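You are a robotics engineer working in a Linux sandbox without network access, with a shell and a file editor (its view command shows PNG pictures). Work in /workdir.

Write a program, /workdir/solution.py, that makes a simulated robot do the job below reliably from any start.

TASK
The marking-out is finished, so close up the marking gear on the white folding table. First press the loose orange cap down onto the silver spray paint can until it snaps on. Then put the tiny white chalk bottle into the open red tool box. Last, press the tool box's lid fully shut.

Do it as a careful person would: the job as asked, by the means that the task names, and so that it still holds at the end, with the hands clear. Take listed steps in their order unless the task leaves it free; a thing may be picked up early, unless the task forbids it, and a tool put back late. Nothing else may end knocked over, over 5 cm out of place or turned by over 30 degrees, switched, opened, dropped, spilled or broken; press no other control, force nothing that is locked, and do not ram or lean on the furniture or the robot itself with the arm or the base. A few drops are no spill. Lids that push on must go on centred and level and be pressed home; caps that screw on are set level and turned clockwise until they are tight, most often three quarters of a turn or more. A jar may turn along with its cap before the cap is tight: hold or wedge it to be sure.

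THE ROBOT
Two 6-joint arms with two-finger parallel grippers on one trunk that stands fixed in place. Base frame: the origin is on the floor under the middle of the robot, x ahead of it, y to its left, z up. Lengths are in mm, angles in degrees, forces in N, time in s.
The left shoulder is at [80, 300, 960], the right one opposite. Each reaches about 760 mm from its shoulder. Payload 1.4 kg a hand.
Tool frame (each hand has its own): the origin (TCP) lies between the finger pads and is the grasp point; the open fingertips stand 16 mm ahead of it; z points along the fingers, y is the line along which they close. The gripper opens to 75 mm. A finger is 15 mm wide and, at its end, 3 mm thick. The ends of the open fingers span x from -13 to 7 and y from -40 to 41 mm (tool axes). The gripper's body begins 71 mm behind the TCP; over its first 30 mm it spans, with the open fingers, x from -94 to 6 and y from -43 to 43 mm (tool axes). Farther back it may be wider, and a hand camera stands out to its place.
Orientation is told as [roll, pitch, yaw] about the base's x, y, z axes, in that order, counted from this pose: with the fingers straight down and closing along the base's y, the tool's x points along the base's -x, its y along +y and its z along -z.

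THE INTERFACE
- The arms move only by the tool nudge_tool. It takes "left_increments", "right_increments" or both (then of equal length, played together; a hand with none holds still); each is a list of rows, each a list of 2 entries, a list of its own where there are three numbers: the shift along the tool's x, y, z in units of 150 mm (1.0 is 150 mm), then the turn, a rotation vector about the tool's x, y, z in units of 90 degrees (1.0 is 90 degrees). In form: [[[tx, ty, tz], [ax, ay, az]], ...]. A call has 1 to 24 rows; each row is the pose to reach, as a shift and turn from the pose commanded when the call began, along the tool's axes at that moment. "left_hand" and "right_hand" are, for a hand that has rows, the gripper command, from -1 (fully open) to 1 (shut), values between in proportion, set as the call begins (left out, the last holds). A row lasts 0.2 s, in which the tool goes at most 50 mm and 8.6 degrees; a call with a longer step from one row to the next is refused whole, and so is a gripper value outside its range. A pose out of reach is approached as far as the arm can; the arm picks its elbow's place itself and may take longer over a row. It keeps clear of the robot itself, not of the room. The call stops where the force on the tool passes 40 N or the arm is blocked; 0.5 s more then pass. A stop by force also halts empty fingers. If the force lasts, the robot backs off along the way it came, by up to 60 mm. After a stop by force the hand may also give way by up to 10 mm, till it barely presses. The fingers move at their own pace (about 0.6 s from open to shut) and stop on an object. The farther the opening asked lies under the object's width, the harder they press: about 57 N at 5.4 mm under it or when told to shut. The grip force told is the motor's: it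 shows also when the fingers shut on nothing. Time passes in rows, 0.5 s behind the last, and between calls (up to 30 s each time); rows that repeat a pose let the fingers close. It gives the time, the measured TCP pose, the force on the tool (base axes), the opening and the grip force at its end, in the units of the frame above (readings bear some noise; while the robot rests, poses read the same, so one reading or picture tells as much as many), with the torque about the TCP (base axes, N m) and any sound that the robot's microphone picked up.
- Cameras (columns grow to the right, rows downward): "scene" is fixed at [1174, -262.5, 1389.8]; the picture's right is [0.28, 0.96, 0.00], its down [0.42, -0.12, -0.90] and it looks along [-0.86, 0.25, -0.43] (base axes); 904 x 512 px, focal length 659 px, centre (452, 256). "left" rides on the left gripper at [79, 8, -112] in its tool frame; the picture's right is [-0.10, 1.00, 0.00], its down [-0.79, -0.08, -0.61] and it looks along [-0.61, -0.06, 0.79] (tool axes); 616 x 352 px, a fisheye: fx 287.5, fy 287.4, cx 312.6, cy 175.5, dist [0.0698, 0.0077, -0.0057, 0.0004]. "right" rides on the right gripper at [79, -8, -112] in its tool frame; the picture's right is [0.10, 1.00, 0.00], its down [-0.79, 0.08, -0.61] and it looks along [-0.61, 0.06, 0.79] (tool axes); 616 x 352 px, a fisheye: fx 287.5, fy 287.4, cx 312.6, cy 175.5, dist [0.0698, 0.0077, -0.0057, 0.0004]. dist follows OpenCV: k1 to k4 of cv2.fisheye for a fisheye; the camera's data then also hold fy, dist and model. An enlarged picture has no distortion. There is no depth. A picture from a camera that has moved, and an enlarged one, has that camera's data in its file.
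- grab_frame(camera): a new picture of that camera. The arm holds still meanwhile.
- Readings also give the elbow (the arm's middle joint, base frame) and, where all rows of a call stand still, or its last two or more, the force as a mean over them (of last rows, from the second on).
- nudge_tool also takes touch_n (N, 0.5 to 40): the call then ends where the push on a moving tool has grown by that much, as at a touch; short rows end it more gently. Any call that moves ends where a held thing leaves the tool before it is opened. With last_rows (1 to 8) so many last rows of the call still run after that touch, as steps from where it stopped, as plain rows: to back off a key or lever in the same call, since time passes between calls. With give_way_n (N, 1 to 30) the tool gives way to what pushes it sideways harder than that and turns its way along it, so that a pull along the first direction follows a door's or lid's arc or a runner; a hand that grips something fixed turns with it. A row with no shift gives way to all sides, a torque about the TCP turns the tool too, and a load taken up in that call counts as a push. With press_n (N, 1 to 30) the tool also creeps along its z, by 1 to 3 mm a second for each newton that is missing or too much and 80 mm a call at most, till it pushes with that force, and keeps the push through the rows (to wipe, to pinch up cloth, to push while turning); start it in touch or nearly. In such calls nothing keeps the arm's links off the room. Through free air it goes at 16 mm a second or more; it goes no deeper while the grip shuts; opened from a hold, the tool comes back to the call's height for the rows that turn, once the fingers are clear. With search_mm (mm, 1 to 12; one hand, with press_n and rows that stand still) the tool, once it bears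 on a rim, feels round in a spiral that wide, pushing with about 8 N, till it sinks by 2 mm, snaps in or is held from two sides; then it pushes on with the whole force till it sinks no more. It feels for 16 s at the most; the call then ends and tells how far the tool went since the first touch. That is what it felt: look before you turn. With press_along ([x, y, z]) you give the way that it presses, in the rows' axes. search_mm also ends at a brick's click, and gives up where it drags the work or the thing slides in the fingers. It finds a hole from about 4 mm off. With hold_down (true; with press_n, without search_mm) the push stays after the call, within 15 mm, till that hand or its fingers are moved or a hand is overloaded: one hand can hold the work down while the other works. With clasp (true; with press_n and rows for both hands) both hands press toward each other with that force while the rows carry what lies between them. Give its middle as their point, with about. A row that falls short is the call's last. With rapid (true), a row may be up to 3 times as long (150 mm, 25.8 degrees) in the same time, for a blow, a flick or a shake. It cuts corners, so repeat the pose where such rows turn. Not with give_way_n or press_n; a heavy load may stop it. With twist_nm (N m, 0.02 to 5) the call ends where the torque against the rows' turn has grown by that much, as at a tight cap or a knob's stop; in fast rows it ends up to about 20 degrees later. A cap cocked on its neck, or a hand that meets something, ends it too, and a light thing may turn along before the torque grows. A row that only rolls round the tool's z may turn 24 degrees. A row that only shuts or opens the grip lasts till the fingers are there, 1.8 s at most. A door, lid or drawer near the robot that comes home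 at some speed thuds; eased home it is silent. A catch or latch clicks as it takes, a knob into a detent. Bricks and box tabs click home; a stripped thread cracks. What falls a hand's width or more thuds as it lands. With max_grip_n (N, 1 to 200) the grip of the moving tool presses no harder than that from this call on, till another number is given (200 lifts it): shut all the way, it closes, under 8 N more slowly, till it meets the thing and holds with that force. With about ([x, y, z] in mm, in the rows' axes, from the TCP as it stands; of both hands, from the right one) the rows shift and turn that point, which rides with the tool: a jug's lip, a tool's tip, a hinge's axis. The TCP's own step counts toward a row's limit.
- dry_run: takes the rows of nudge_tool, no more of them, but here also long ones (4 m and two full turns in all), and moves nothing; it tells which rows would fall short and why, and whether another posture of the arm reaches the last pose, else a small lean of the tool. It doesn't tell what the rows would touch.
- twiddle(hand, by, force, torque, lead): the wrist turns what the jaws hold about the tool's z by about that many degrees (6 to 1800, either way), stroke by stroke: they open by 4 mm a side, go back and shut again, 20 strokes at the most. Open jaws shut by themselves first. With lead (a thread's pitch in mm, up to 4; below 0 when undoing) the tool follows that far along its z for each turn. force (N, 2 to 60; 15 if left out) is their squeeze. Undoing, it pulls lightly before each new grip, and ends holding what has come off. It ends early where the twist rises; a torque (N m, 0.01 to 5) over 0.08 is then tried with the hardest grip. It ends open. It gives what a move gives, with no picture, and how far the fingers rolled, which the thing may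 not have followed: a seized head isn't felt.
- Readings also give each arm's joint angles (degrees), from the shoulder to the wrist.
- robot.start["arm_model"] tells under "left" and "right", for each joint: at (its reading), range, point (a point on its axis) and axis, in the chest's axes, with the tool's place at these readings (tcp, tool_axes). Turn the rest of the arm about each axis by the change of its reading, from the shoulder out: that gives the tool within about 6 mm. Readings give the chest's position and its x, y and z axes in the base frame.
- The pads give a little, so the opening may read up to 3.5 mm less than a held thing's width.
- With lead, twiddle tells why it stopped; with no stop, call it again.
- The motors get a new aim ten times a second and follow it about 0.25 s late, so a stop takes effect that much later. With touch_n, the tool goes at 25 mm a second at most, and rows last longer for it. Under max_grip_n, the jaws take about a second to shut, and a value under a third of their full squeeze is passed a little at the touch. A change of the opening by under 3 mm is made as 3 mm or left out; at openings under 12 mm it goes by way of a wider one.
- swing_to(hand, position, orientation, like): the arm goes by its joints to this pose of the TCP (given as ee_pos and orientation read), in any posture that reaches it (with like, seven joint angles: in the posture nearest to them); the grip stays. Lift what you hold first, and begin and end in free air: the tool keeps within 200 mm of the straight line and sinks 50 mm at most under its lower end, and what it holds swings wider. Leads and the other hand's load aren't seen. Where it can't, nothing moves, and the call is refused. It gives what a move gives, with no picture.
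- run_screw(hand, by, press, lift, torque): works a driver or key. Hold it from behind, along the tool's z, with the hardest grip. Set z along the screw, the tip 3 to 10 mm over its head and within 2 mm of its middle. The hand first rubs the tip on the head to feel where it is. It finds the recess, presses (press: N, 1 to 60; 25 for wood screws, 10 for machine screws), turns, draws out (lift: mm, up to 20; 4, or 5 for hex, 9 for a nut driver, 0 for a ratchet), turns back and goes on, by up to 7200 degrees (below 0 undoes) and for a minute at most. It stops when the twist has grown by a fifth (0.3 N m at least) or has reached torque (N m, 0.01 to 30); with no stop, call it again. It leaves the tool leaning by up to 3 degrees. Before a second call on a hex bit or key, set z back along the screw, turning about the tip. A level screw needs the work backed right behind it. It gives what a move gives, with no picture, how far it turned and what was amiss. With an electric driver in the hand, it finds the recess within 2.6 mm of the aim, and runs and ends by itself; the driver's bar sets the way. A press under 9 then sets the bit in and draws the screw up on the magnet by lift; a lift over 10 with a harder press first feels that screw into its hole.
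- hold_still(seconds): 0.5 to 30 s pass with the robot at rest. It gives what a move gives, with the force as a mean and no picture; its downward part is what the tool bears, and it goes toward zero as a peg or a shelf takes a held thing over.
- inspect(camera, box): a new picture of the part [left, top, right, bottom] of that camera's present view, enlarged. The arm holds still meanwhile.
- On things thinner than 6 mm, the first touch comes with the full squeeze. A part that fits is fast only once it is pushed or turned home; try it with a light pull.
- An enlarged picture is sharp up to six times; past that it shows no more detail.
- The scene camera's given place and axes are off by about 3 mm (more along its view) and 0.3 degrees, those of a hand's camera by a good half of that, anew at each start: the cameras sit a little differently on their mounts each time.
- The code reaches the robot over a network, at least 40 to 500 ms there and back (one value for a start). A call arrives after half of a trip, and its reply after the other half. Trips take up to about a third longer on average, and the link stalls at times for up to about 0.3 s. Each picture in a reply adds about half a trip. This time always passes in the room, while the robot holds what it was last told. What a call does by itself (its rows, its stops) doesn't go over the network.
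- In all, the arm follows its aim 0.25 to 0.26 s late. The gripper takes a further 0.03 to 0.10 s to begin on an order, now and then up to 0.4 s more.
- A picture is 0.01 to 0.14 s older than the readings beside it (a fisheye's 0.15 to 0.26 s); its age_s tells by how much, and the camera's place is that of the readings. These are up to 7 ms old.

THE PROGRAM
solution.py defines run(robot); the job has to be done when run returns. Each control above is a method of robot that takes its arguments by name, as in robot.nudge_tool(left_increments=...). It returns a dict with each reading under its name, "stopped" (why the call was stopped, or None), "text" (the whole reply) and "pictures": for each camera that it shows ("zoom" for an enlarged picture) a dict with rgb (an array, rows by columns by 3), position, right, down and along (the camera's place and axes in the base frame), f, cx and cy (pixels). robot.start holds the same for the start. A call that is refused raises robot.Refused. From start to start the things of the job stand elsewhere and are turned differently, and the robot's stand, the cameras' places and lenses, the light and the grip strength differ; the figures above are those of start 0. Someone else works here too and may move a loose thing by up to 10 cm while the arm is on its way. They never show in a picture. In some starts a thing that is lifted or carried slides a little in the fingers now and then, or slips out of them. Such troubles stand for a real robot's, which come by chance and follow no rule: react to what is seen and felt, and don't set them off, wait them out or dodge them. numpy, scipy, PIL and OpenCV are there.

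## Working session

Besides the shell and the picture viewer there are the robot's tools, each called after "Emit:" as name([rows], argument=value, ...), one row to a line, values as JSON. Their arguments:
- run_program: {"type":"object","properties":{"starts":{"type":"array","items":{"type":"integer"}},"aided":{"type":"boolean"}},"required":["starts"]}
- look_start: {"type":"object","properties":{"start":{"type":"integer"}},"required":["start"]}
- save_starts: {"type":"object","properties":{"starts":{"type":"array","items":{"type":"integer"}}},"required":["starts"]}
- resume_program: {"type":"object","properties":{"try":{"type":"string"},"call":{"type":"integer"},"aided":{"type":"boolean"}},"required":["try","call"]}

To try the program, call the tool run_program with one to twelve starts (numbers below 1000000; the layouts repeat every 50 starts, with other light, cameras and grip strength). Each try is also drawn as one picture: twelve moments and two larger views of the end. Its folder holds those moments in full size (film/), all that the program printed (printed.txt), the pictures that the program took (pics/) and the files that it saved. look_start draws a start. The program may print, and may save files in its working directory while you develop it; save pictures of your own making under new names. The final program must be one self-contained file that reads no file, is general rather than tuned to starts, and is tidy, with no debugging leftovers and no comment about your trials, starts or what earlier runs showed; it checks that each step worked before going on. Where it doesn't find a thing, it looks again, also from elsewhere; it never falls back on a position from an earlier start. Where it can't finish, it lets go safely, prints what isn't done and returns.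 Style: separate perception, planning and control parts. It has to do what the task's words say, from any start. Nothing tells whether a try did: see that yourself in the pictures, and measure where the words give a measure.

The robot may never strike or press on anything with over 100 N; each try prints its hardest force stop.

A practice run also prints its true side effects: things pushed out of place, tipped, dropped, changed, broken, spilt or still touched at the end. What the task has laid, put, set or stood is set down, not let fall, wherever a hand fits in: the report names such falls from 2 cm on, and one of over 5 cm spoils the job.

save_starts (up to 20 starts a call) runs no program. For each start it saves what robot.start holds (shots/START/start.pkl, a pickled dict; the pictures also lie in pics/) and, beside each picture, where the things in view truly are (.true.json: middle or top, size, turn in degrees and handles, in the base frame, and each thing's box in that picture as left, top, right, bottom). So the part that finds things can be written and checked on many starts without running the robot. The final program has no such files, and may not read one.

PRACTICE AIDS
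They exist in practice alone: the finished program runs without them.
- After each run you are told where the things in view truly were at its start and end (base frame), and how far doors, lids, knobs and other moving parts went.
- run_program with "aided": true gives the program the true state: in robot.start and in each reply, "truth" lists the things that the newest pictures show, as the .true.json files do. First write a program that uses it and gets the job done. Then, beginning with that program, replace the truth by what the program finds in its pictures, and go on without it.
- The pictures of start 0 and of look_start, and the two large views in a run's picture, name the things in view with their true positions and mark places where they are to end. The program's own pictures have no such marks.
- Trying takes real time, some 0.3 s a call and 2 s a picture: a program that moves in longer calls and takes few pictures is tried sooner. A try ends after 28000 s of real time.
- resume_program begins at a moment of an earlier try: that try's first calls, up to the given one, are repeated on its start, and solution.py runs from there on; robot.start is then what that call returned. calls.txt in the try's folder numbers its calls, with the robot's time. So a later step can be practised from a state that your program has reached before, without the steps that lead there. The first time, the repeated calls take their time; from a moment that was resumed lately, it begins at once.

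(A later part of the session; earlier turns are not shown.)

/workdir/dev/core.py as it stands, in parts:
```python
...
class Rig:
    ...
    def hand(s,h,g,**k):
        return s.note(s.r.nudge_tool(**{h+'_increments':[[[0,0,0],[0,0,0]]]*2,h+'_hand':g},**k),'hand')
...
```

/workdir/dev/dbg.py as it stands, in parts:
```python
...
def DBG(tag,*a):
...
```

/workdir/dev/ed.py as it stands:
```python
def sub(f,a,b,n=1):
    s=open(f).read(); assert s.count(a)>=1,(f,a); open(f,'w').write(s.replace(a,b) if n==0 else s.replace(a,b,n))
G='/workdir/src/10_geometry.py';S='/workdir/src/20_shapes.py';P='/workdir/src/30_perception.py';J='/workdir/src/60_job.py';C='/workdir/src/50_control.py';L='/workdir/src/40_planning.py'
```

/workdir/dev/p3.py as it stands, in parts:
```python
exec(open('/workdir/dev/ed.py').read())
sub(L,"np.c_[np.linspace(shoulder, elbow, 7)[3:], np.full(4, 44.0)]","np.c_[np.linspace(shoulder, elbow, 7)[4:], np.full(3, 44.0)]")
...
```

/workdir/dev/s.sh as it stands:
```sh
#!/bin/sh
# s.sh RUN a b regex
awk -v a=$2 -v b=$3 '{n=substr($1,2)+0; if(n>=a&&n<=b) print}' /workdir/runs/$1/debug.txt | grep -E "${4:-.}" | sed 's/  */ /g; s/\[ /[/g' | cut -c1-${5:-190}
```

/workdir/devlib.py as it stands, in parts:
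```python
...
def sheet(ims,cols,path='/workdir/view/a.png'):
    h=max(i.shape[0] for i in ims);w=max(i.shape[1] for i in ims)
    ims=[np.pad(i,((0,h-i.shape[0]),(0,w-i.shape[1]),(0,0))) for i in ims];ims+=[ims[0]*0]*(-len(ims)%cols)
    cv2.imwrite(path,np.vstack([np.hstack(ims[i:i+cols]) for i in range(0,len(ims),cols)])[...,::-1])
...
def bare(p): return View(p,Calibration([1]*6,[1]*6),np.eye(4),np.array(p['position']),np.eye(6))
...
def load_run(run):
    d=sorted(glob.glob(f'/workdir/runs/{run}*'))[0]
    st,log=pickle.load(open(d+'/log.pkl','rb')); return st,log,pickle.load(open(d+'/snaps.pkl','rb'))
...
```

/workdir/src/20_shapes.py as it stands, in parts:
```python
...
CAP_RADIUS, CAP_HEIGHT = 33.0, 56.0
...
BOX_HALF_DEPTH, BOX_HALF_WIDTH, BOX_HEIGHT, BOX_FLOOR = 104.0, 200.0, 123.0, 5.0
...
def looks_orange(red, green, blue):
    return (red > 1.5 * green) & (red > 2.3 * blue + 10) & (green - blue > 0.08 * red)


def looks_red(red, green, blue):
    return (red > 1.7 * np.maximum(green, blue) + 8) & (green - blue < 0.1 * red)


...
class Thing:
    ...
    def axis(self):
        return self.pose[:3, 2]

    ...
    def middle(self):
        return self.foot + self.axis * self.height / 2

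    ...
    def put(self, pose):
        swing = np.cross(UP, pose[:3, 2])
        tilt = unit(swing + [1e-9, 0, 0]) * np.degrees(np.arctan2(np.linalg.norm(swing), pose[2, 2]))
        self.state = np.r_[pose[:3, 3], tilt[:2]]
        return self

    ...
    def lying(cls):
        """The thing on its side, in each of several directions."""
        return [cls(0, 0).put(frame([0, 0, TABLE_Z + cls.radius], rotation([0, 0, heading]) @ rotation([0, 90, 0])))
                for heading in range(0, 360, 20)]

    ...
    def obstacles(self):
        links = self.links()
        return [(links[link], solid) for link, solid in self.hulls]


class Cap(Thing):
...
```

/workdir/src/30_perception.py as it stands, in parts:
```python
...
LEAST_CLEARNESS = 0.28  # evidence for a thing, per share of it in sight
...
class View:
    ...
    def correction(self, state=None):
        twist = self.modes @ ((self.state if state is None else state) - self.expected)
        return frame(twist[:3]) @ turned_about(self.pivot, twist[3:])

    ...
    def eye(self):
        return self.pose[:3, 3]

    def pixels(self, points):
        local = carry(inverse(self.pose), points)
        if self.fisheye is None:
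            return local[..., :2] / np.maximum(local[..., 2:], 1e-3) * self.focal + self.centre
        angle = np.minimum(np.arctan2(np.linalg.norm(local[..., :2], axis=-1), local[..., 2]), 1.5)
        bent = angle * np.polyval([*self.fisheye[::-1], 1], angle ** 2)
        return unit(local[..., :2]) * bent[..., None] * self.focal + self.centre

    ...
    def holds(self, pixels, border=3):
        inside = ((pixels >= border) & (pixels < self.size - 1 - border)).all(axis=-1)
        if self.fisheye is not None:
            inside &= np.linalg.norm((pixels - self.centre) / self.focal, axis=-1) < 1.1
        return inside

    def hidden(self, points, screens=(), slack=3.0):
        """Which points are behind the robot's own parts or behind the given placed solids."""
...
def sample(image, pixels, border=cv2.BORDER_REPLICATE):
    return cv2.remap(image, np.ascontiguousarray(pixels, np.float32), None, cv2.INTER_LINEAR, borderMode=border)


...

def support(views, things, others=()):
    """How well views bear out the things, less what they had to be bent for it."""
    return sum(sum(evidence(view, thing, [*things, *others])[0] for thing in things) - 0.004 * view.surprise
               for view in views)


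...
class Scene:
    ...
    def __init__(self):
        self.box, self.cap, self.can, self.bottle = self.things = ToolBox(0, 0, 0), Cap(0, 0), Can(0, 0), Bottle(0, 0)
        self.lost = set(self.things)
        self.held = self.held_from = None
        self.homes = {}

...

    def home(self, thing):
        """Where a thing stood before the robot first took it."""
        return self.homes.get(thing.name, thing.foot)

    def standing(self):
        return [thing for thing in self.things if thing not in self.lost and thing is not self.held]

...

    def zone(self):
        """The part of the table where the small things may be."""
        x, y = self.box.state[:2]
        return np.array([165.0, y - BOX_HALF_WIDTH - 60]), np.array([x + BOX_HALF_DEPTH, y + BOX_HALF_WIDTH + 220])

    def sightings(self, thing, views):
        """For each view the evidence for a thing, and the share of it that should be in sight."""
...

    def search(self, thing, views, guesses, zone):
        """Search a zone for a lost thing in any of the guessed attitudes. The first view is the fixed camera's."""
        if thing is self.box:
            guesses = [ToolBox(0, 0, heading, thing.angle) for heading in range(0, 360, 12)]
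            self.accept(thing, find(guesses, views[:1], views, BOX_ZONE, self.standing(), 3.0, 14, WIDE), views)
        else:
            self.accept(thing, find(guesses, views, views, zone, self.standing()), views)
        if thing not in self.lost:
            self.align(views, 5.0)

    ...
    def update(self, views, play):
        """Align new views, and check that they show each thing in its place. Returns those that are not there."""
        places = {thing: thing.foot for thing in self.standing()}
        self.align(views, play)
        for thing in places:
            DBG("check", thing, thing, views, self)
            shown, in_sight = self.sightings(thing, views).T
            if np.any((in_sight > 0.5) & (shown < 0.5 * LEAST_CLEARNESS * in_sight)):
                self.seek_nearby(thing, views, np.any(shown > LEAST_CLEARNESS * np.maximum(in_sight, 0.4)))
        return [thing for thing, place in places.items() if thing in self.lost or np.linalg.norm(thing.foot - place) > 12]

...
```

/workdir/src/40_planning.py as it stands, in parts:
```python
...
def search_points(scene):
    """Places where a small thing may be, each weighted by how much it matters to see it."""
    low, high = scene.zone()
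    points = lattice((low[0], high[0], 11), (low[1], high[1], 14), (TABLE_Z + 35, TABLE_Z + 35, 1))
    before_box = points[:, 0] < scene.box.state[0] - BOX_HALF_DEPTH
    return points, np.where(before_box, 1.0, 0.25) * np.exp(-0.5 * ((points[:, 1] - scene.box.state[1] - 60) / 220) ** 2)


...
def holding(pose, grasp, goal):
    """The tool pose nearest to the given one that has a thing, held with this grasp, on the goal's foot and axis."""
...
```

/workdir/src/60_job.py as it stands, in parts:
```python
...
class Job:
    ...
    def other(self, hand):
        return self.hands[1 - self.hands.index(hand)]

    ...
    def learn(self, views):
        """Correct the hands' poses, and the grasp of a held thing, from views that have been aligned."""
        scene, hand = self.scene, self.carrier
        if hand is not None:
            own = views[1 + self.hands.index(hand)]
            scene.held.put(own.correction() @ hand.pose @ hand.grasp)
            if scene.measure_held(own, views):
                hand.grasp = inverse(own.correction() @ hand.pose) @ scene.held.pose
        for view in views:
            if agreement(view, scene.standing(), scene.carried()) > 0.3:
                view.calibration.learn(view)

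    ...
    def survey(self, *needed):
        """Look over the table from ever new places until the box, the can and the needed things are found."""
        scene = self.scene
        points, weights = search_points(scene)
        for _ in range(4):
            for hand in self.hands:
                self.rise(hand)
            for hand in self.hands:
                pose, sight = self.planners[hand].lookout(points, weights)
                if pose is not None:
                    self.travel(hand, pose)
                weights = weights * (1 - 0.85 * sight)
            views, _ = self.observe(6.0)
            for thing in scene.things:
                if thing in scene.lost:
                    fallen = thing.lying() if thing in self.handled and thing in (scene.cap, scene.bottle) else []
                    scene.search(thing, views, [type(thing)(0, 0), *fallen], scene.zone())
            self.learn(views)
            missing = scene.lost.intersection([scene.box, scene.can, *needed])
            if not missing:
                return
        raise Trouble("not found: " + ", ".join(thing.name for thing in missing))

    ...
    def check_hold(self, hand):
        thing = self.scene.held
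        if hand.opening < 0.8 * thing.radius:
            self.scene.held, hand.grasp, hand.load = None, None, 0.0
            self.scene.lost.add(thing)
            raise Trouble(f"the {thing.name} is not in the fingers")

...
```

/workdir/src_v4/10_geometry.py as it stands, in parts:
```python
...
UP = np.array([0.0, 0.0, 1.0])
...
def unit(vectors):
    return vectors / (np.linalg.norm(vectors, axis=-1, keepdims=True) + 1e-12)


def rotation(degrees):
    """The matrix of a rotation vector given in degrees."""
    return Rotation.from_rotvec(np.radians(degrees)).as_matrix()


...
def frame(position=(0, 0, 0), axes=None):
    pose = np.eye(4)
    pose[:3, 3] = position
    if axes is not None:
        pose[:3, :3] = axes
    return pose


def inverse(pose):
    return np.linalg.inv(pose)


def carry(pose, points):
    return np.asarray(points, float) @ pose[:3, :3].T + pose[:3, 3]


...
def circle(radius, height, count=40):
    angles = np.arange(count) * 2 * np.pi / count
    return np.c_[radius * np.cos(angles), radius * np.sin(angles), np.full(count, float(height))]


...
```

Emit:
run_program(starts=[20,21,23], aided=true)

```text
start 20: the program ran to its end; ended at 633 s after 195 calls; force stops 0; side effects: marking can/cap was dropped, not set down; picture: runs/028_start20/film.png
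truly, at the start (base frame, mm): marking paint can middle [362.0, 48.0, 842.0], turned -80.0 degrees; chalk bottle middle [350.0, -48.0, 777.0], turned 2.0 degrees; tool box middle [552.0, -85.0, 801.0], turned -91.0 degrees; tool box lid middle [727.0, -88.0, 957.0], turned to 105.0 degrees (shut 0.0, open 105.0); delivery note middle [420.0, 290.0, 740.0], its own corners [[346.0, 131.0, 740.0], [552.0, 175.0, 740.0], [494.0, 449.0, 740.0], [288.0, 405.0, 740.0]], 100% lying open; travel mug lid middle [600.0, 415.0, 938.0], turned 0.0 degrees; travel mug middle [600.0, 415.0, 833.0], turned 0.0 degrees; white screw carton middle [472.0, -565.0, 875.0], turned -4.0 degrees; marking paint cap middle [260.0, 50.0, 768.0], turned 0.0 degrees; folding plan table middle [578.0, 617.0, 370.0], turned 0.0 degrees; site radio volume dial middle [814.0, -267.0, 838.0], turned to 0.0 degrees (shut 0.0, open 120.0); orange carton back flap middle [744.0, -540.0, 918.0], turned to 118.0 degrees (shut 0.0, open 200.0); anchor box middle [810.0, 170.0, 777.0], turned -12.0 degrees
truly, at the end (base frame, mm): marking paint can middle [362.0, 48.0, 842.0], turned -80.0 degrees; chalk bottle middle [350.0, -48.0, 777.0], turned 2.0 degrees; tool box middle [552.0, -85.0, 801.0], turned -91.0 degrees; tool box lid middle [727.0, -88.0, 957.0], turned to 105.0 degrees (shut 0.0, open 105.0); marking paint cap middle [328.0, 496.0, 774.0], turned -105.0 degrees; delivery note middle [420.0, 290.0, 740.0], its own corners [[346.0, 132.0, 740.0], [551.0, 175.0, 740.0], [494.0, 449.0, 740.0], [289.0, 406.0, 740.0]], 100% lying open; travel mug lid middle [600.0, 415.0, 938.0], turned 0.0 degrees; travel mug middle [600.0, 415.0, 833.0], turned 0.0 degrees; white screw carton middle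 [472.0, -565.0, 875.0], turned -4.0 degrees
truly, parts that move: tool box lid turns from 0 (shut) to 105 (open) degrees: 105 at the start, 105 to 105 on the way, 105 at the end; site radio volume dial turns from 0 (shut) to 120 (open) degrees: 0 at the start, 0 to 0 on the way, 0 at the end; orange carton back flap turns from 0 (shut) to 200 (open) degrees: 118 at the start, 118 to 118 on the way, 118 at the end; site radio tuning dial turns from 0 (shut) to 180 (open) degrees: 0 at the start, 0 to 0 on the way, 0 at the end
0 h 128 at [270. 146.] true [274.0, 146.0, 768.0] 0 -6.0 seen [263. 134. 768.] [0. 0. 1.] call 45
1 h 179 at [270. 146.] true [334.0, 148.0, 774.0] 90 82.0 seen [323. 136. 773.] [-1.   0.1  0. ] call 79
2 h 182 at [270. 146.] true [275.0, 162.0, 774.0] 90 78.0 seen [264. 149. 773.] [ 1.  -0.2  0. ] call 109
3 not found: cap
4 not found: cap

start 21: the program ran to its end; ended at 392 s after 175 calls; force stops 0; side effects: marking can/cap was dropped, not set down; picture: runs/028_start21/film.png
truly, at the start (base frame, mm): marking paint can middle [385.0, -60.0, 842.0], turned 37.0 degrees; chalk bottle middle [290.0, -139.0, 777.0], turned 97.0 degrees; tool box middle [596.0, -87.0, 801.0], turned -83.0 degrees; tool box lid middle [769.0, -65.0, 957.0], turned to 105.0 degrees (shut 0.0, open 105.0); delivery note middle [470.0, 290.0, 740.0], its own corners [[396.0, 131.0, 740.0], [602.0, 175.0, 740.0], [544.0, 449.0, 740.0], [338.0, 405.0, 740.0]], 100% lying open; travel mug lid middle [650.0, 415.0, 938.0], turned 0.0 degrees; marking paint cap middle [310.0, 50.0, 768.0], turned 0.0 degrees; travel mug middle [650.0, 415.0, 833.0], turned 0.0 degrees; white screw carton middle [522.0, -565.0, 875.0], turned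 -4.0 degrees; folding plan table middle [628.0, 617.0, 370.0], turned 0.0 degrees
truly, at the end (base frame, mm): marking paint can middle [385.0, -60.0, 842.0], turned 37.0 degrees; chalk bottle middle [290.0, -139.0, 777.0], turned 97.0 degrees; tool box middle [596.0, -87.0, 801.0], turned -83.0 degrees; tool box lid middle [769.0, -65.0, 957.0], turned to 105.0 degrees (shut 0.0, open 105.0); marking paint cap middle [354.0, 94.0, 768.0], turned -134.0 degrees; delivery note middle [470.0, 290.0, 740.0], its own corners [[396.0, 131.0, 740.0], [602.0, 175.0, 740.0], [544.0, 449.0, 740.0], [338.0, 405.0, 740.0]], 100% lying open; white screw carton middle [522.0, -565.0, 875.0], turned -4.0 degrees
truly, parts that move: tool box lid turns from 0 (shut) to 105 (open) degrees: 105 at the start, 105 to 105 on the way, 105 at the end
0 h 99 at [372.  76.] true [361.0, 82.0, 768.0] 0 13.0 seen [368.  72. 768.] [0. 0. 1.] call 42
1 h 244 at [372.  76.] true [264.0, 12.0, 768.0] 180 -112.0 seen [270.   0. 768.] [0. 0. 1.] call 71
2 h 235 at [372.  76.] true [360.0, 92.0, 768.0] 180 -107.0 seen [367.  83. 768.] [0. 0. 1.] call 108
3 h 235 at [372.  76.] true [354.0, 83.0, 768.0] 180 -117.0 seen [361.  72. 768.] [0. 0. 1.] call 141
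4 h 175 at [372.  76.] true [354.0, 94.0, 768.0] 180 -134.0 seen [361.  84. 768.] [0. 0. 1.] call 175

start 23: the program ran to its end; ended at 383 s after 167 calls; force stops 0; side effects: marking can/cap is still touched; picture: runs/028_start23/film.png
truly, at the start (base frame, mm): marking paint can middle [360.0, 104.0, 842.0], turned 45.0 degrees; chalk bottle middle [362.0, -107.0, 777.0], turned 132.0 degrees; tool box middle [530.0, -40.0, 801.0], turned -90.0 degrees; tool box lid middle [705.0, -40.0, 957.0], turned to 105.0 degrees (shut 0.0, open 105.0); delivery note middle [420.0, 340.0, 740.0], its own corners [[346.0, 181.0, 740.0], [552.0, 225.0, 740.0], [494.0, 499.0, 740.0], [288.0, 455.0, 740.0]], 100% lying open; travel mug lid middle [600.0, 465.0, 938.0], turned 0.0 degrees; travel mug middle [600.0, 465.0, 833.0], turned 0.0 degrees; marking paint cap middle [260.0, 100.0, 768.0], turned 0.0 degrees; white screw carton middle [472.0, -515.0, 875.0], turned -4.0 degrees; anchor box middle [810.0, 220.0, 777.0], turned -12.0 degrees; orange carton back flap middle [744.0, -490.0, 918.0], turned to 118.0 degrees (shut 0.0, open 200.0); folding plan table middle [578.0, 667.0, 370.0], turned 0.0 degrees
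truly, at the end (base frame, mm): marking paint can middle [360.0, 104.0, 842.0], turned 45.0 degrees; chalk bottle middle [362.0, -107.0, 777.0], turned 132.0 degrees; tool box middle [530.0, -40.0, 801.0], turned -90.0 degrees; tool box lid middle [705.0, -40.0, 957.0], turned to 105.0 degrees (shut 0.0, open 105.0); marking paint cap middle [270.0, -312.0, 1050.0], turned -59.0 degrees; white screw carton middle [472.0, -515.0, 875.0], turned -4.0 degrees
truly, parts that move: tool box lid turns from 0 (shut) to 105 (open) degrees: 105 at the start, 105 to 105 on the way, 105 at the end; orange carton back flap turns from 0 (shut) to 200 (open) degrees: 118 at the start, 118 to 118 on the way, 118 at the end
0 h 220 at [271. 201.] true [266.0, 227.0, 768.0] 0 -3.0 seen [259. 218. 768.] [0. 0. 1.] call 47
1 h 107 at [271. 201.] true [275.0, 207.0, 768.0] 0 -36.0 seen [268. 198. 768.] [0. 0. 1.] call 81
2 h 114 at [271. 201.] true [279.0, 214.0, 768.0] 0 -4.0 seen [271. 205. 768.] [0. 0. 1.] call 117
3 the bottle is not where it was
4 the left hand was stopped: out of reach
```

```bash
cd /workdir && cat > dev/capcrops.py <<'EOF'
import sys; sys.path.insert(0,'/workdir')
from devlib import *
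def crops(run,calls):
    st,log,sn=load_run(run); out=[]
    for c in calls:
        s=[x for x in sn if x[0]==c and x[1]=='found' and x[2]=='cap'][-1]
        cap=Cap(0,0); cap.state=s[3]
        for (n,a,r),(assumed,corr) in zip(log[c-3:c],s[4]):
            p=list(r['pictures'].values())[0]; v=bare(p); v.assumed=corr@assumed
            u=v.pixels(cap.middle[None])[0]; R=55*v.focal[0]/np.linalg.norm(cap.middle-v.eye); k=100/R
            M=np.array([[k,0,100-k*u[0]],[0,k,100-k*u[1]]])
            out.append(cv2.warpAffine(p['rgb'],M,(200,200),flags=cv2.INTER_CUBIC))
    return out
if __name__=='__main__':
    sheet(crops('028_start20',[45,79,109])+crops('028_start21',[42,71,108,141])+crops('028_start23',[47]),6)
EOF
python dev/capcrops.py; dev/s.sh 028_start23 117 170 'check bottle|found|plan|EVENT|place' 170 | tail -22
```

```text
[117 189s] check bottle [352.4 -121.3 740. 0. 0. ] err [-9.6 -14.3 0.5] 0.00(0.0) 0.66(0.4) 0.53(1.0)
[117 227s] found cap [271.3 204.4 740. 0. 0. ] err [-7.7 -9.6 0. ] 0.94(0.7) 1.02(0.8) 1.01(1.0)
[117 229s] plan left [32.1] Grip(height=38, shallow=0, opening=75.0, force=40, back=60, up=0) [271.5 204.6 778. ] z[0.14, -0.31, -0.94]
[117 230s] plan right [33.0] Grip(height=38, shallow=0, opening=75.0, force=40, back=60, up=0) [271.5 204.6 778. ] z[0.14, 0.4, -0.91]
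[124 232s] check bottle [353. -120.8 740. 0. 0. ] err [-9. -13.8 0.5] 0.56(0.2) 0.00(0.0) 0.00(0.0)
[132 234s] check bottle [352.9 -120.7 740. 0. 0. ] err [-9.1 -13.7 0.5] 0.00(0.0) 0.69(0.2) 0.00(0.0)
[141 237s] check bottle [352.9 -120.9 740. 0. 0. ] err [-9.1 -13.9 0.5] 0.00(0.0) 0.56(0.4) 0.00(0.0)
[146 242s] check bottle [352.9 -122. 740. 0. 0. ] err [-9.1 -15. 0.5] 0.46(0.2) 0.08(0.6) 0.00(0.0)
[146 249s] found bottle [361.6 -146.7 740. 0. 0. ] err [-0.4 -39.7 0.5] 0.37(0.2) 0.20(0.8) 0.00(0.0)
[149 254s] plan left [33.5] Grip(height=38, shallow=0, opening=75.0, force=40, back=60, up=0) [271.3 204.7 840.2] z[0.19, -0.27, -0.94]
[149 255s] plan right [32.4] Grip(height=38, shallow=0, opening=75.0, force=40, back=60, up=0) [271.3 204.7 840.2] z[0.19, 0.5, -0.85]
```

View /workdir/view/a.png

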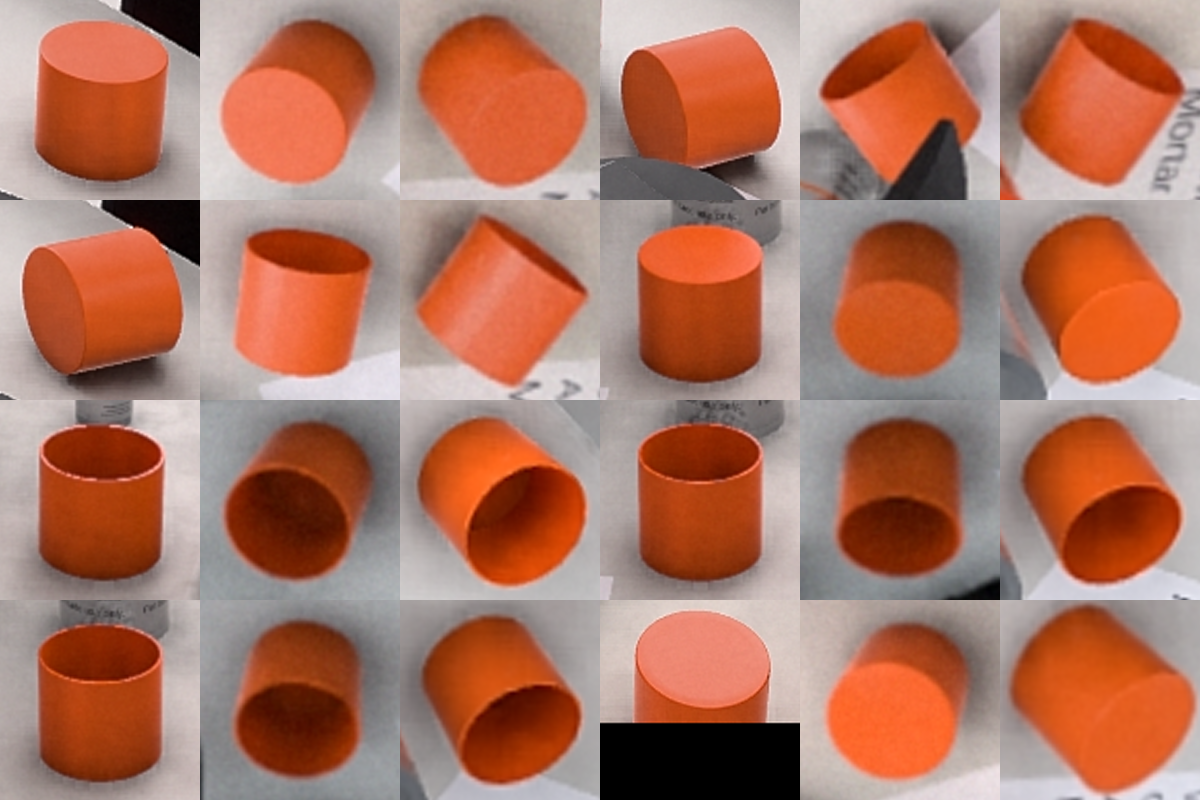

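```bash
cd /workdir && cat dev/ov.py | head -30; python dev/ov.py 028_start23 2 146:012; dev/s.sh 028_start23 141 170 'check|EVENT|grip' 170 | tail -22
```

```text
# overlay: run, cols, calls (snapshots at that call)
import sys; sys.path.insert(0,'/workdir')
from devlib import *
import glob
run=sorted(glob.glob(f'/workdir/runs/{sys.argv[1]}*'))[0]
st,log=pickle.load(open(run+'/log.pkl','rb')); SN=pickle.load(open(run+'/snaps.pkl','rb'))
CL={'cap':Cap,'can':Can,'bottle':Bottle}
ims=[]
for a in sys.argv[3:]:
    a,_,which=a.partition(':'); n=int(a); things={}; vs=None
    for i,tag,name,state,views in SN:
        if i<=n and tag!='held':
            t=ToolBox(*state) if name=='tool box' else CL[name](0,0); t.state=state; things[name]=t
            if i==n: vs=views
    if n: pics=[list(log[j][2]['pictures'].values())[0] for j in range(n) if log[j][0] in('inspect','grab_frame')][-3:]
    else: pics=[st['pictures'][c] for c in('scene','left','right')]
    for k,(p,(assumed,corr)) in enumerate(zip(pics,vs)):
        if which and str(k) not in which: continue
        v=bare(p); v.assumed=corr@assumed
        ims.append(draw(v,list(things.values()),k=616/v.size[0],text=f'{n}/{k}')[:420])
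sheet(ims,int(sys.argv[2]))
[141 237s] check tool box [524.9 -55.3 -0.4 105. ] err [-5.1 -15.3 0. ] 0.75(0.9) 0.88(0.4) 0.00(0.0) 0/0.0 0/0.0 4/1.0
[141 237s] check can [352.9 95.3 740. 0. 0. ] err [-7.1 -8.7 0.5] 0.59(0.7) 0.00(0.0) 0.55(0.2)
[141 237s] check bottle [352.9 -120.9 740. 0. 0. ] err [-9.1 -13.9 0.5] 0.00(0.0) 0.56(0.4) 0.00(0.0)
[146 242s] check tool box [524.4 -54.8 -0.5 105. ] err [-5.6 -14.8 0. ] 0.75(0.9) 0.91(0.3) 0.00(0.0) 0/0.0 0/0.1 2/0.4
[146 242s] check can [352.6 95.6 740. 0. 0. ] err [-7.4 -8.4 0.5] 0.60(0.9) 0.00(0.0) 0.60(0.1)
[146 242s] check bottle [352.9 -122. 740. 0. 0. ] err [-9.1 -15. 0.5] 0.46(0.2) 0.08(0.6) 0.00(0.0)
[149 252s] check tool box [524.2 -54.8 -0.4 105. ] err [-5.8 -14.8 0. ] 0.75(0.9) 0.92(0.3) 0.00(0.0) 0/0.0 0/0.0 2/0.3
[149 252s] check can [352.5 95.7 740. 0. 0. ] err [-7.5 -8.3 0.5] 0.61(0.9) 0.00(0.0) 0.53(0.1)
[155 257s] check tool box [524. -54.9 -0.4 105. ] err [-6. -14.9 0. ] 0.75(0.9) 0.85(0.6) 0.78(0.4) 0/0.0 1/0.1 3/0.6
[155 257s] check can [352.2 95.6 740. 0. 0. ] err [-7.8 -8.4 0.5] 0.69(1.0) 0.56(1.0) 0.58(1.0)
[157 258s] grip left_hand -1.0 75.1 0.0 [266.0, 326.8, 1065.7]
[161 260s] check tool box [524.1 -54.7 -0.3 105. ] err [-5.9 -14.7 0. ] 0.75(0.9) 0.83(0.3) 0.86(0.4) 0/0.0 3/0.2 1/0.2
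[161 260s] check can [352.4 95.8 740. 0. 0. ] err [-7.6 -8.2 0.5] 0.65(0.7) 0.54(0.6) 0.53(1.0)
[167 262s] check tool box [524. -54.3 -0.3 105. ] err [-6. -14.3 0. ] 0.75(0.9) 0.79(0.5) 0.88(0.4) 0/0.0 5/0.7 1/0.1
[167 262s] check can [352.3 96. 740. 0. 0. ] err [-7.7 -8. 0.5] 0.67(1.0) 0.00(0.0) 0.53(1.0)
```

View /workdir/view/a.png

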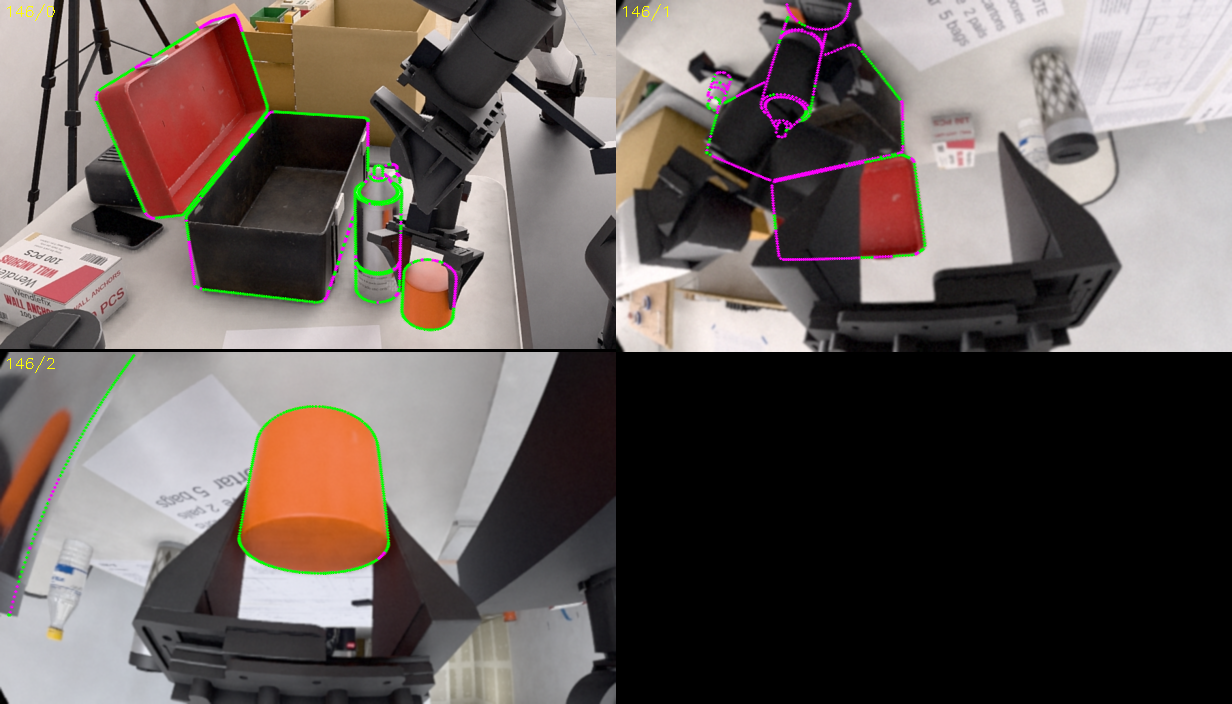

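```bash
cd /workdir && cat > dev/hollow.py <<'EOF'
import sys; sys.path.insert(0,'/workdir')
from devlib import *
def stats(v,cap,h):
    pts=carry(cap.pose,np.vstack([circle(r,h,n) for r,n in((8,6),(16,12),(24,18))]))
    n=cap.axis*(1 if h else -1); c=unit(v.eye-pts.mean(0))@n
    px=v.pixels(pts); ok=v.holds(px)
    if c<0.2 or ok.sum()<25: return None
    col=sample(v.image,px[None])[0]; ok&=looks_orange(*col.T)|looks_red(*col.T)
    if ok.sum()<25: return None
    r=col[ok,0]; lo,hi=np.percentile(r,[10,90]); return round(c,2),round(float((hi-lo)/hi),2)
A=[]
for d in sorted(glob.glob('/workdir/runs/02[4-8]*')):
    run=os.path.basename(d); st,log,sn=load_run(run)
    for s in sn:
        if s[1]=='found' and s[2]=='cap' and s[0]>3:
            c=s[0]; cap=Cap(0,0); cap.state=s[3]; row=[]
            t=[x for _,_,r in log[:c] for x in r.get('truth',[]) or [] if x['name']=='marking paint cap'][-1]
            for (n,a,r),(assumed,corr) in zip(log[c-3:c],s[4]):
                v=bare(list(r['pictures'].values())[0]); v.assumed=corr@assumed
                row+=[('top' if h else 'foot',*x) for h in (0,56) for x in [stats(v,cap,h)] if x]
            print(run,c,t.get('tilt'),cap.axis.round(1),' '.join(f"{a}({b:.2f}):{c:.2f}" for a,b,c in row))
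EOF
python dev/hollow.py
```

```text
024_start1 7 0 [0. 0. 1.] top(0.89):0.02 top(0.54):0.02
024_start13 8 0 [0. 0. 1.] top(0.55):0.01 top(0.92):0.03 top(0.70):0.03
024_start14 8 0 [0. 0. 1.] top(1.00):0.02 top(0.83):0.02 top(0.69):0.01
024_start15 9 0 [0. 0. 1.] top(0.36):0.02 top(0.88):0.02 top(0.69):0.02
024_start16 9 0 [0. 0. 1.] top(0.82):0.02 top(0.67):0.01
024_start7 9 0 [0. 0. 1.] top(0.51):0.06 top(0.85):0.02 top(0.65):0.03
025_start2 8 0 [0. 0. 1.] top(1.00):0.02 top(0.87):0.01 top(0.73):0.01
025_start9 9 0 [0. 0. 1.] top(0.68):0.02
025_start9 61 0 [0. 0. 1.] top(0.44):0.04 top(0.43):0.03 top(0.52):0.07
026_start2 8 0 [0. 0. 1.] top(1.00):0.02 top(0.87):0.01 top(0.73):0.02
026_start9 9 0 [0. 0. 1.] top(0.68):0.03
027_start17 8 0 [0. 0. 1.] top(0.99):0.02 top(0.83):0.03 top(0.81):0.03
027_start18 9 0 [0. 0. 1.] top(0.55):0.01 top(0.83):0.01 top(0.72):0.02
027_start19 9 0 [0. 0. 1.] top(0.83):0.01 top(0.62):0.01
027_start2 8 0 [0. 0. 1.] top(1.00):0.02 top(0.87):0.01 top(0.74):0.02
027_start9 9 0 [0. 0. 1.] top(0.68):0.03
028_start20 9 0 [0. 0. 1.] top(0.45):0.01 top(0.86):0.01 top(0.71):0.02
028_start20 45 0 [0. 0. 1.] top(0.48):0.01 top(0.80):0.01 top(0.71):0.01
028_start20 79 90 [-1.   0.1  0. ] foot(0.47):0.11 top(0.33):0.26 top(0.31):0.07
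028_start20 109 90 [ 1.  -0.2  0. ] top(0.47):0.13 foot(0.32):0.13
028_start20 143 90 [ 1. -0.  0.] top(0.33):0.08
028_start20 150 90 [-0.9 -0.3  0. ] 
028_start20 156 90 [1. 0. 0.] 
028_start20 163 90 [-0.9 -0.3 -0. ] 
028_start20 171 90 [ 1.   0.1 -0. ] 
028_start20 178 90 [-0.8  0.6  0. ] 
028_start20 185 90 [0. 0. 1.] top(0.47):0.06
028_start20 192 90 [0.9 0.3 0. ] top(0.59):0.09
028_start21 9 0 [0. 0. 1.] top(0.82):0.02 top(0.81):0.02
028_start21 42 0 [0. 0. 1.] top(0.46):0.04 top(0.77):0.04 top(0.66):0.03
028_start21 71 180 [0. 0. 1.] top(0.45):0.17 top(0.83):0.35 top(0.76):0.50
028_start21 108 180 [0. 0. 1.] top(0.46):0.17 top(0.66):0.30 top(0.65):0.41
028_start21 141 180 [0. 0. 1.] top(0.46):0.16 top(0.78):0.36 top(0.66):0.46
028_start21 175 180 [0. 0. 1.] top(0.46):0.17 top(0.78):0.37 top(0.65):0.41
028_start23 8 0 [0. 0. 1.] top(0.91):0.03 top(0.67):0.01
028_start23 47 0 [0. 0. 1.] top(0.87):0.01 top(0.56):0.01
028_start23 81 0 [0. 0. 1.] top(0.89):0.01 top(0.62):0.02
028_start23 117 0 [0. 0. 1.] top(0.82):0.01 top(0.61):0.03
```

```bash
cd /workdir && python - <<'EOF'
s=open('/workdir/dev/hollow.py').read()
s=s.replace("r=col[ok,0]; lo,hi=np.percentile(r,[10,90]); return round(c,2),round(float((hi-lo)/hi),2)",
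"""r=col[ok,0]; lo,hi=np.percentile(r,[10,90])
    w=carry(cap.pose,circle(33,abs(h-12),24)); rad=unit(w-carry(cap.pose,[0,0,abs(h-12)])); w=w[(rad*unit(v.eye-w)).sum(1)>0.25]
    if len(w)<2: return round(c,2),-1
    wc=sample(v.image,v.pixels(w)[None])[0]
    return round(c,2),round(float(np.percentile(col[ok].sum(1),25)/np.percentile(wc.sum(1),80)),2)""").replace("02[4-8]*","02[78]*")
open('/workdir/dev/hollow2.py','w').write(s)
EOF
python dev/hollow2.py
```

```text
027_start17 8 0 [0. 0. 1.] top(0.99):-1.00 top(0.83):1.30 top(0.81):0.89
027_start18 9 0 [0. 0. 1.] top(0.55):1.46 top(0.83):1.32 top(0.72):0.99
027_start19 9 0 [0. 0. 1.] top(0.83):1.26 top(0.62):1.06
027_start2 8 0 [0. 0. 1.] top(1.00):-1.00 top(0.87):1.31 top(0.74):0.99
027_start9 9 0 [0. 0. 1.] top(0.68):1.06
028_start20 9 0 [0. 0. 1.] top(0.45):1.57 top(0.86):1.47 top(0.71):1.05
028_start20 45 0 [0. 0. 1.] top(0.48):1.45 top(0.80):1.45 top(0.71):1.00
028_start20 79 90 [-1.   0.1  0. ] foot(0.47):0.60 top(0.33):0.40 top(0.31):0.52
028_start20 109 90 [ 1.  -0.2  0. ] top(0.47):0.70 foot(0.32):0.39
028_start20 143 90 [ 1. -0.  0.] top(0.33):0.91
028_start20 150 90 [-0.9 -0.3  0. ] 
028_start20 156 90 [1. 0. 0.] 
028_start20 163 90 [-0.9 -0.3 -0. ] 
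028_start20 171 90 [ 1.   0.1 -0. ] 
028_start20 178 90 [-0.8  0.6  0. ] 
028_start20 185 90 [0. 0. 1.] top(0.47):0.97
028_start20 192 90 [0.9 0.3 0. ] top(0.59):0.93
028_start21 9 0 [0. 0. 1.] top(0.82):1.27 top(0.81):1.05
028_start21 42 0 [0. 0. 1.] top(0.46):1.44 top(0.77):1.10 top(0.66):1.04
028_start21 71 180 [0. 0. 1.] top(0.45):0.60 top(0.83):0.43 top(0.76):0.36
028_start21 108 180 [0. 0. 1.] top(0.46):0.62 top(0.66):0.50 top(0.65):0.47
028_start21 141 180 [0. 0. 1.] top(0.46):0.60 top(0.78):0.43 top(0.66):0.45
028_start21 175 180 [0. 0. 1.] top(0.46):0.61 top(0.78):0.42 top(0.65):0.47
028_start23 8 0 [0. 0. 1.] top(0.91):1.36 top(0.67):1.08
028_start23 47 0 [0. 0. 1.] top(0.87):1.40 top(0.56):1.02
028_start23 81 0 [0. 0. 1.] top(0.89):1.44 top(0.62):0.99
028_start23 117 0 [0. 0. 1.] top(0.82):1.49 top(0.61):1.01
```

```bash
cd /workdir && python - <<'EOF'
exec(open('/workdir/dev/ed.py').read())
sub(P,'''def support(views, things, others=()):''','''def hollowness(view, cap, end, others):
    """Positive if the end of the cap at that height lies in its own shade, as the open one does; 0 if out of sight."""
    face = carry(cap.pose, np.vstack([circle(radius, end, radius) for radius in (8, 16, 24)]))
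    wall = carry(cap.pose, circle(CAP_RADIUS, abs(end - 12), 24))
    facing = unit(view.eye - face.mean(axis=0)) @ unit(face.mean(axis=0) - cap.middle)
    wall = wall[(unit(wall - wall.mean(axis=0)) * unit(view.eye - wall)).sum(axis=1) > 0.25]
    screens = [screen for other in others if other is not cap for screen in other.obstacles()]
    face, wall = (view.pixels(points[~view.hidden(points, screens)]) for points in (face, wall))
    face, wall = face[view.holds(face)], wall[view.holds(wall)]
    if facing < 0.2 or len(face) < 25 or len(wall) < 3:
        return 0.0
    face, wall = (sample(view.image, pixels[None])[0].sum(axis=1) for pixels in (face, wall))
    least_if_flat = 0.57 + 0.2 * abs(cap.axis[2])
    return facing * np.clip(least_if_flat - np.percentile(face, 25) / np.percentile(wall, 80), -0.2, 0.2)


def support(views, things, others=()):''')
sub(P,'''    def zone(self):
        """The part of the table where the small things may be."""
        x, y = self.box.state[:2]
        return np.array([165.0, y - BOX_HALF_WIDTH - 60]), np.array([x + BOX_HALF_DEPTH, y + BOX_HALF_WIDTH + 220])
''','''    def zone(self):
        """The part of the table where the small things may be; wider if one may have rolled away."""
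        x, y = self.box.state[:2]
        side = BOX_HALF_WIDTH + 200 * bool(self.fallen)
        return np.array([165.0, y - side - 60]), np.array([x + BOX_HALF_DEPTH, y + side + 220])
''')
sub(P,"        self.lost = set(self.things)\n","        self.lost, self.fallen = set(self.things), set()\n")
sub(P,'''    def search(self, thing, views, guesses, zone):''','''    def seek(self, thing, views):
        """Search the table for a lost thing. One that has fallen may lie on its side."""
        self.search(thing, views, [type(thing)(0, 0), *(thing.lying() if thing in self.fallen else [])], self.zone())

    def orient_cap(self, views):
        """Tell the cap's open end from its closed one, which its outline does not."""
        cap, things = self.cap, self.standing()
        votes = [hollowness(view, cap, CAP_HEIGHT, things) - hollowness(view, cap, 0, things) for view in views]
        DBG("hollow", np.round(votes, 2).tolist())
        if cap in things and sum(votes) > 0:
            cap.put(cap.pose @ frame(CAP_HEIGHT * UP, rotation([180, 0, 0])))

    def search(self, thing, views, guesses, zone):''')
sub(P,'''            if np.any((in_sight > 0.5) & (shown < 0.5 * LEAST_CLEARNESS * in_sight)):
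''','''            sizes = [view.focal[0] * (thing.height + 2 * thing.radius) / np.linalg.norm(thing.foot - view.eye)
                     for view in views]
            if np.any((np.array(sizes) > 62) & (in_sight > 0.5) & (shown < 0.5 * LEAST_CLEARNESS * in_sight)):
''')
sub(L,'''    before_box = points[:, 0] < scene.box.state[0] - BOX_HALF_DEPTH
    return points, np.where(before_box, 1.0, 0.25) * np.exp(-0.5 * ((points[:, 1] - scene.box.state[1] - 60) / 220) ** 2)
''','''    x, y = scene.box.state[:2]
    weights = np.where(points[:, 0] < x - BOX_HALF_DEPTH, 1.0, 0.25) * np.exp(-((points[:, 1] - y - 60) / 310) ** 2)
    for thing in scene.lost & scene.fallen:
        weights += 3 * np.exp(-(((points - thing.foot)[:, :2] / 170) ** 2).sum(axis=1))
    return points, weights
''')
sub(J,'''                    fallen = thing.lying() if thing in self.handled and thing in (scene.cap, scene.bottle) else []
                    scene.search(thing, views, [type(thing)(0, 0), *fallen], scene.zone())
''','''                    scene.seek(thing, views)
            scene.orient_cap(views)
''')
sub(J,"hand.grasp = inverse(own.correction() @ hand.pose) @ scene.held.pose","hand.grasp = holding(hand.grasp, np.eye(4), inverse(own.correction() @ hand.pose) @ scene.held.pose)")
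sub(J,'''            self.scene.held, hand.grasp, hand.load = None, None, 0.0
            self.scene.lost.add(thing)
''','''            thing.put(hand.pose @ hand.grasp)
            self.scene.held, hand.grasp, hand.load = None, None, 0.0
            self.scene.lose(thing)
''')
sub(P,'''    def home(self, thing):''','''    def lose(self, thing):
        self.lost.add(thing)
        self.fallen.add(thing)

    def home(self, thing):''')
EOF
grep -n "handled" src/*.py; sed -n '/def fetch_cap/,/def seat_cap/p' src/60_job.py
```

```text
src/60_job.py:15:        self.handled = set()
src/60_job.py:61:        if self.scene.box in self.handled:
src/60_job.py:171:        self.handled.add(thing)
src/60_job.py:338:        self.handled.add(box)
    def fetch_cap(self):
        """Take the cap so that it can go on the can. If need be, first stand it up or make room round the can."""
        scene = self.scene
        if scene.held is scene.can:
            self.move(scene.can, can_spots(scene))
        for _ in range(3):
            roomy = capping_room(scene, scene.can) > CAPPING_ROOM
            if roomy and self.pick_up(scene.cap, Goals(seat(scene.can), CAP_HOVER)):
                return
            made_room = scene.cap.axis[2] > 0.7 and self.move(scene.can, can_spots(scene))
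            if not made_room and not self.move(scene.cap, table_spots(scene, scene.cap)):
                break
        raise Trouble("there is no way to bring the cap onto the can")

    def seat_cap(self):
```

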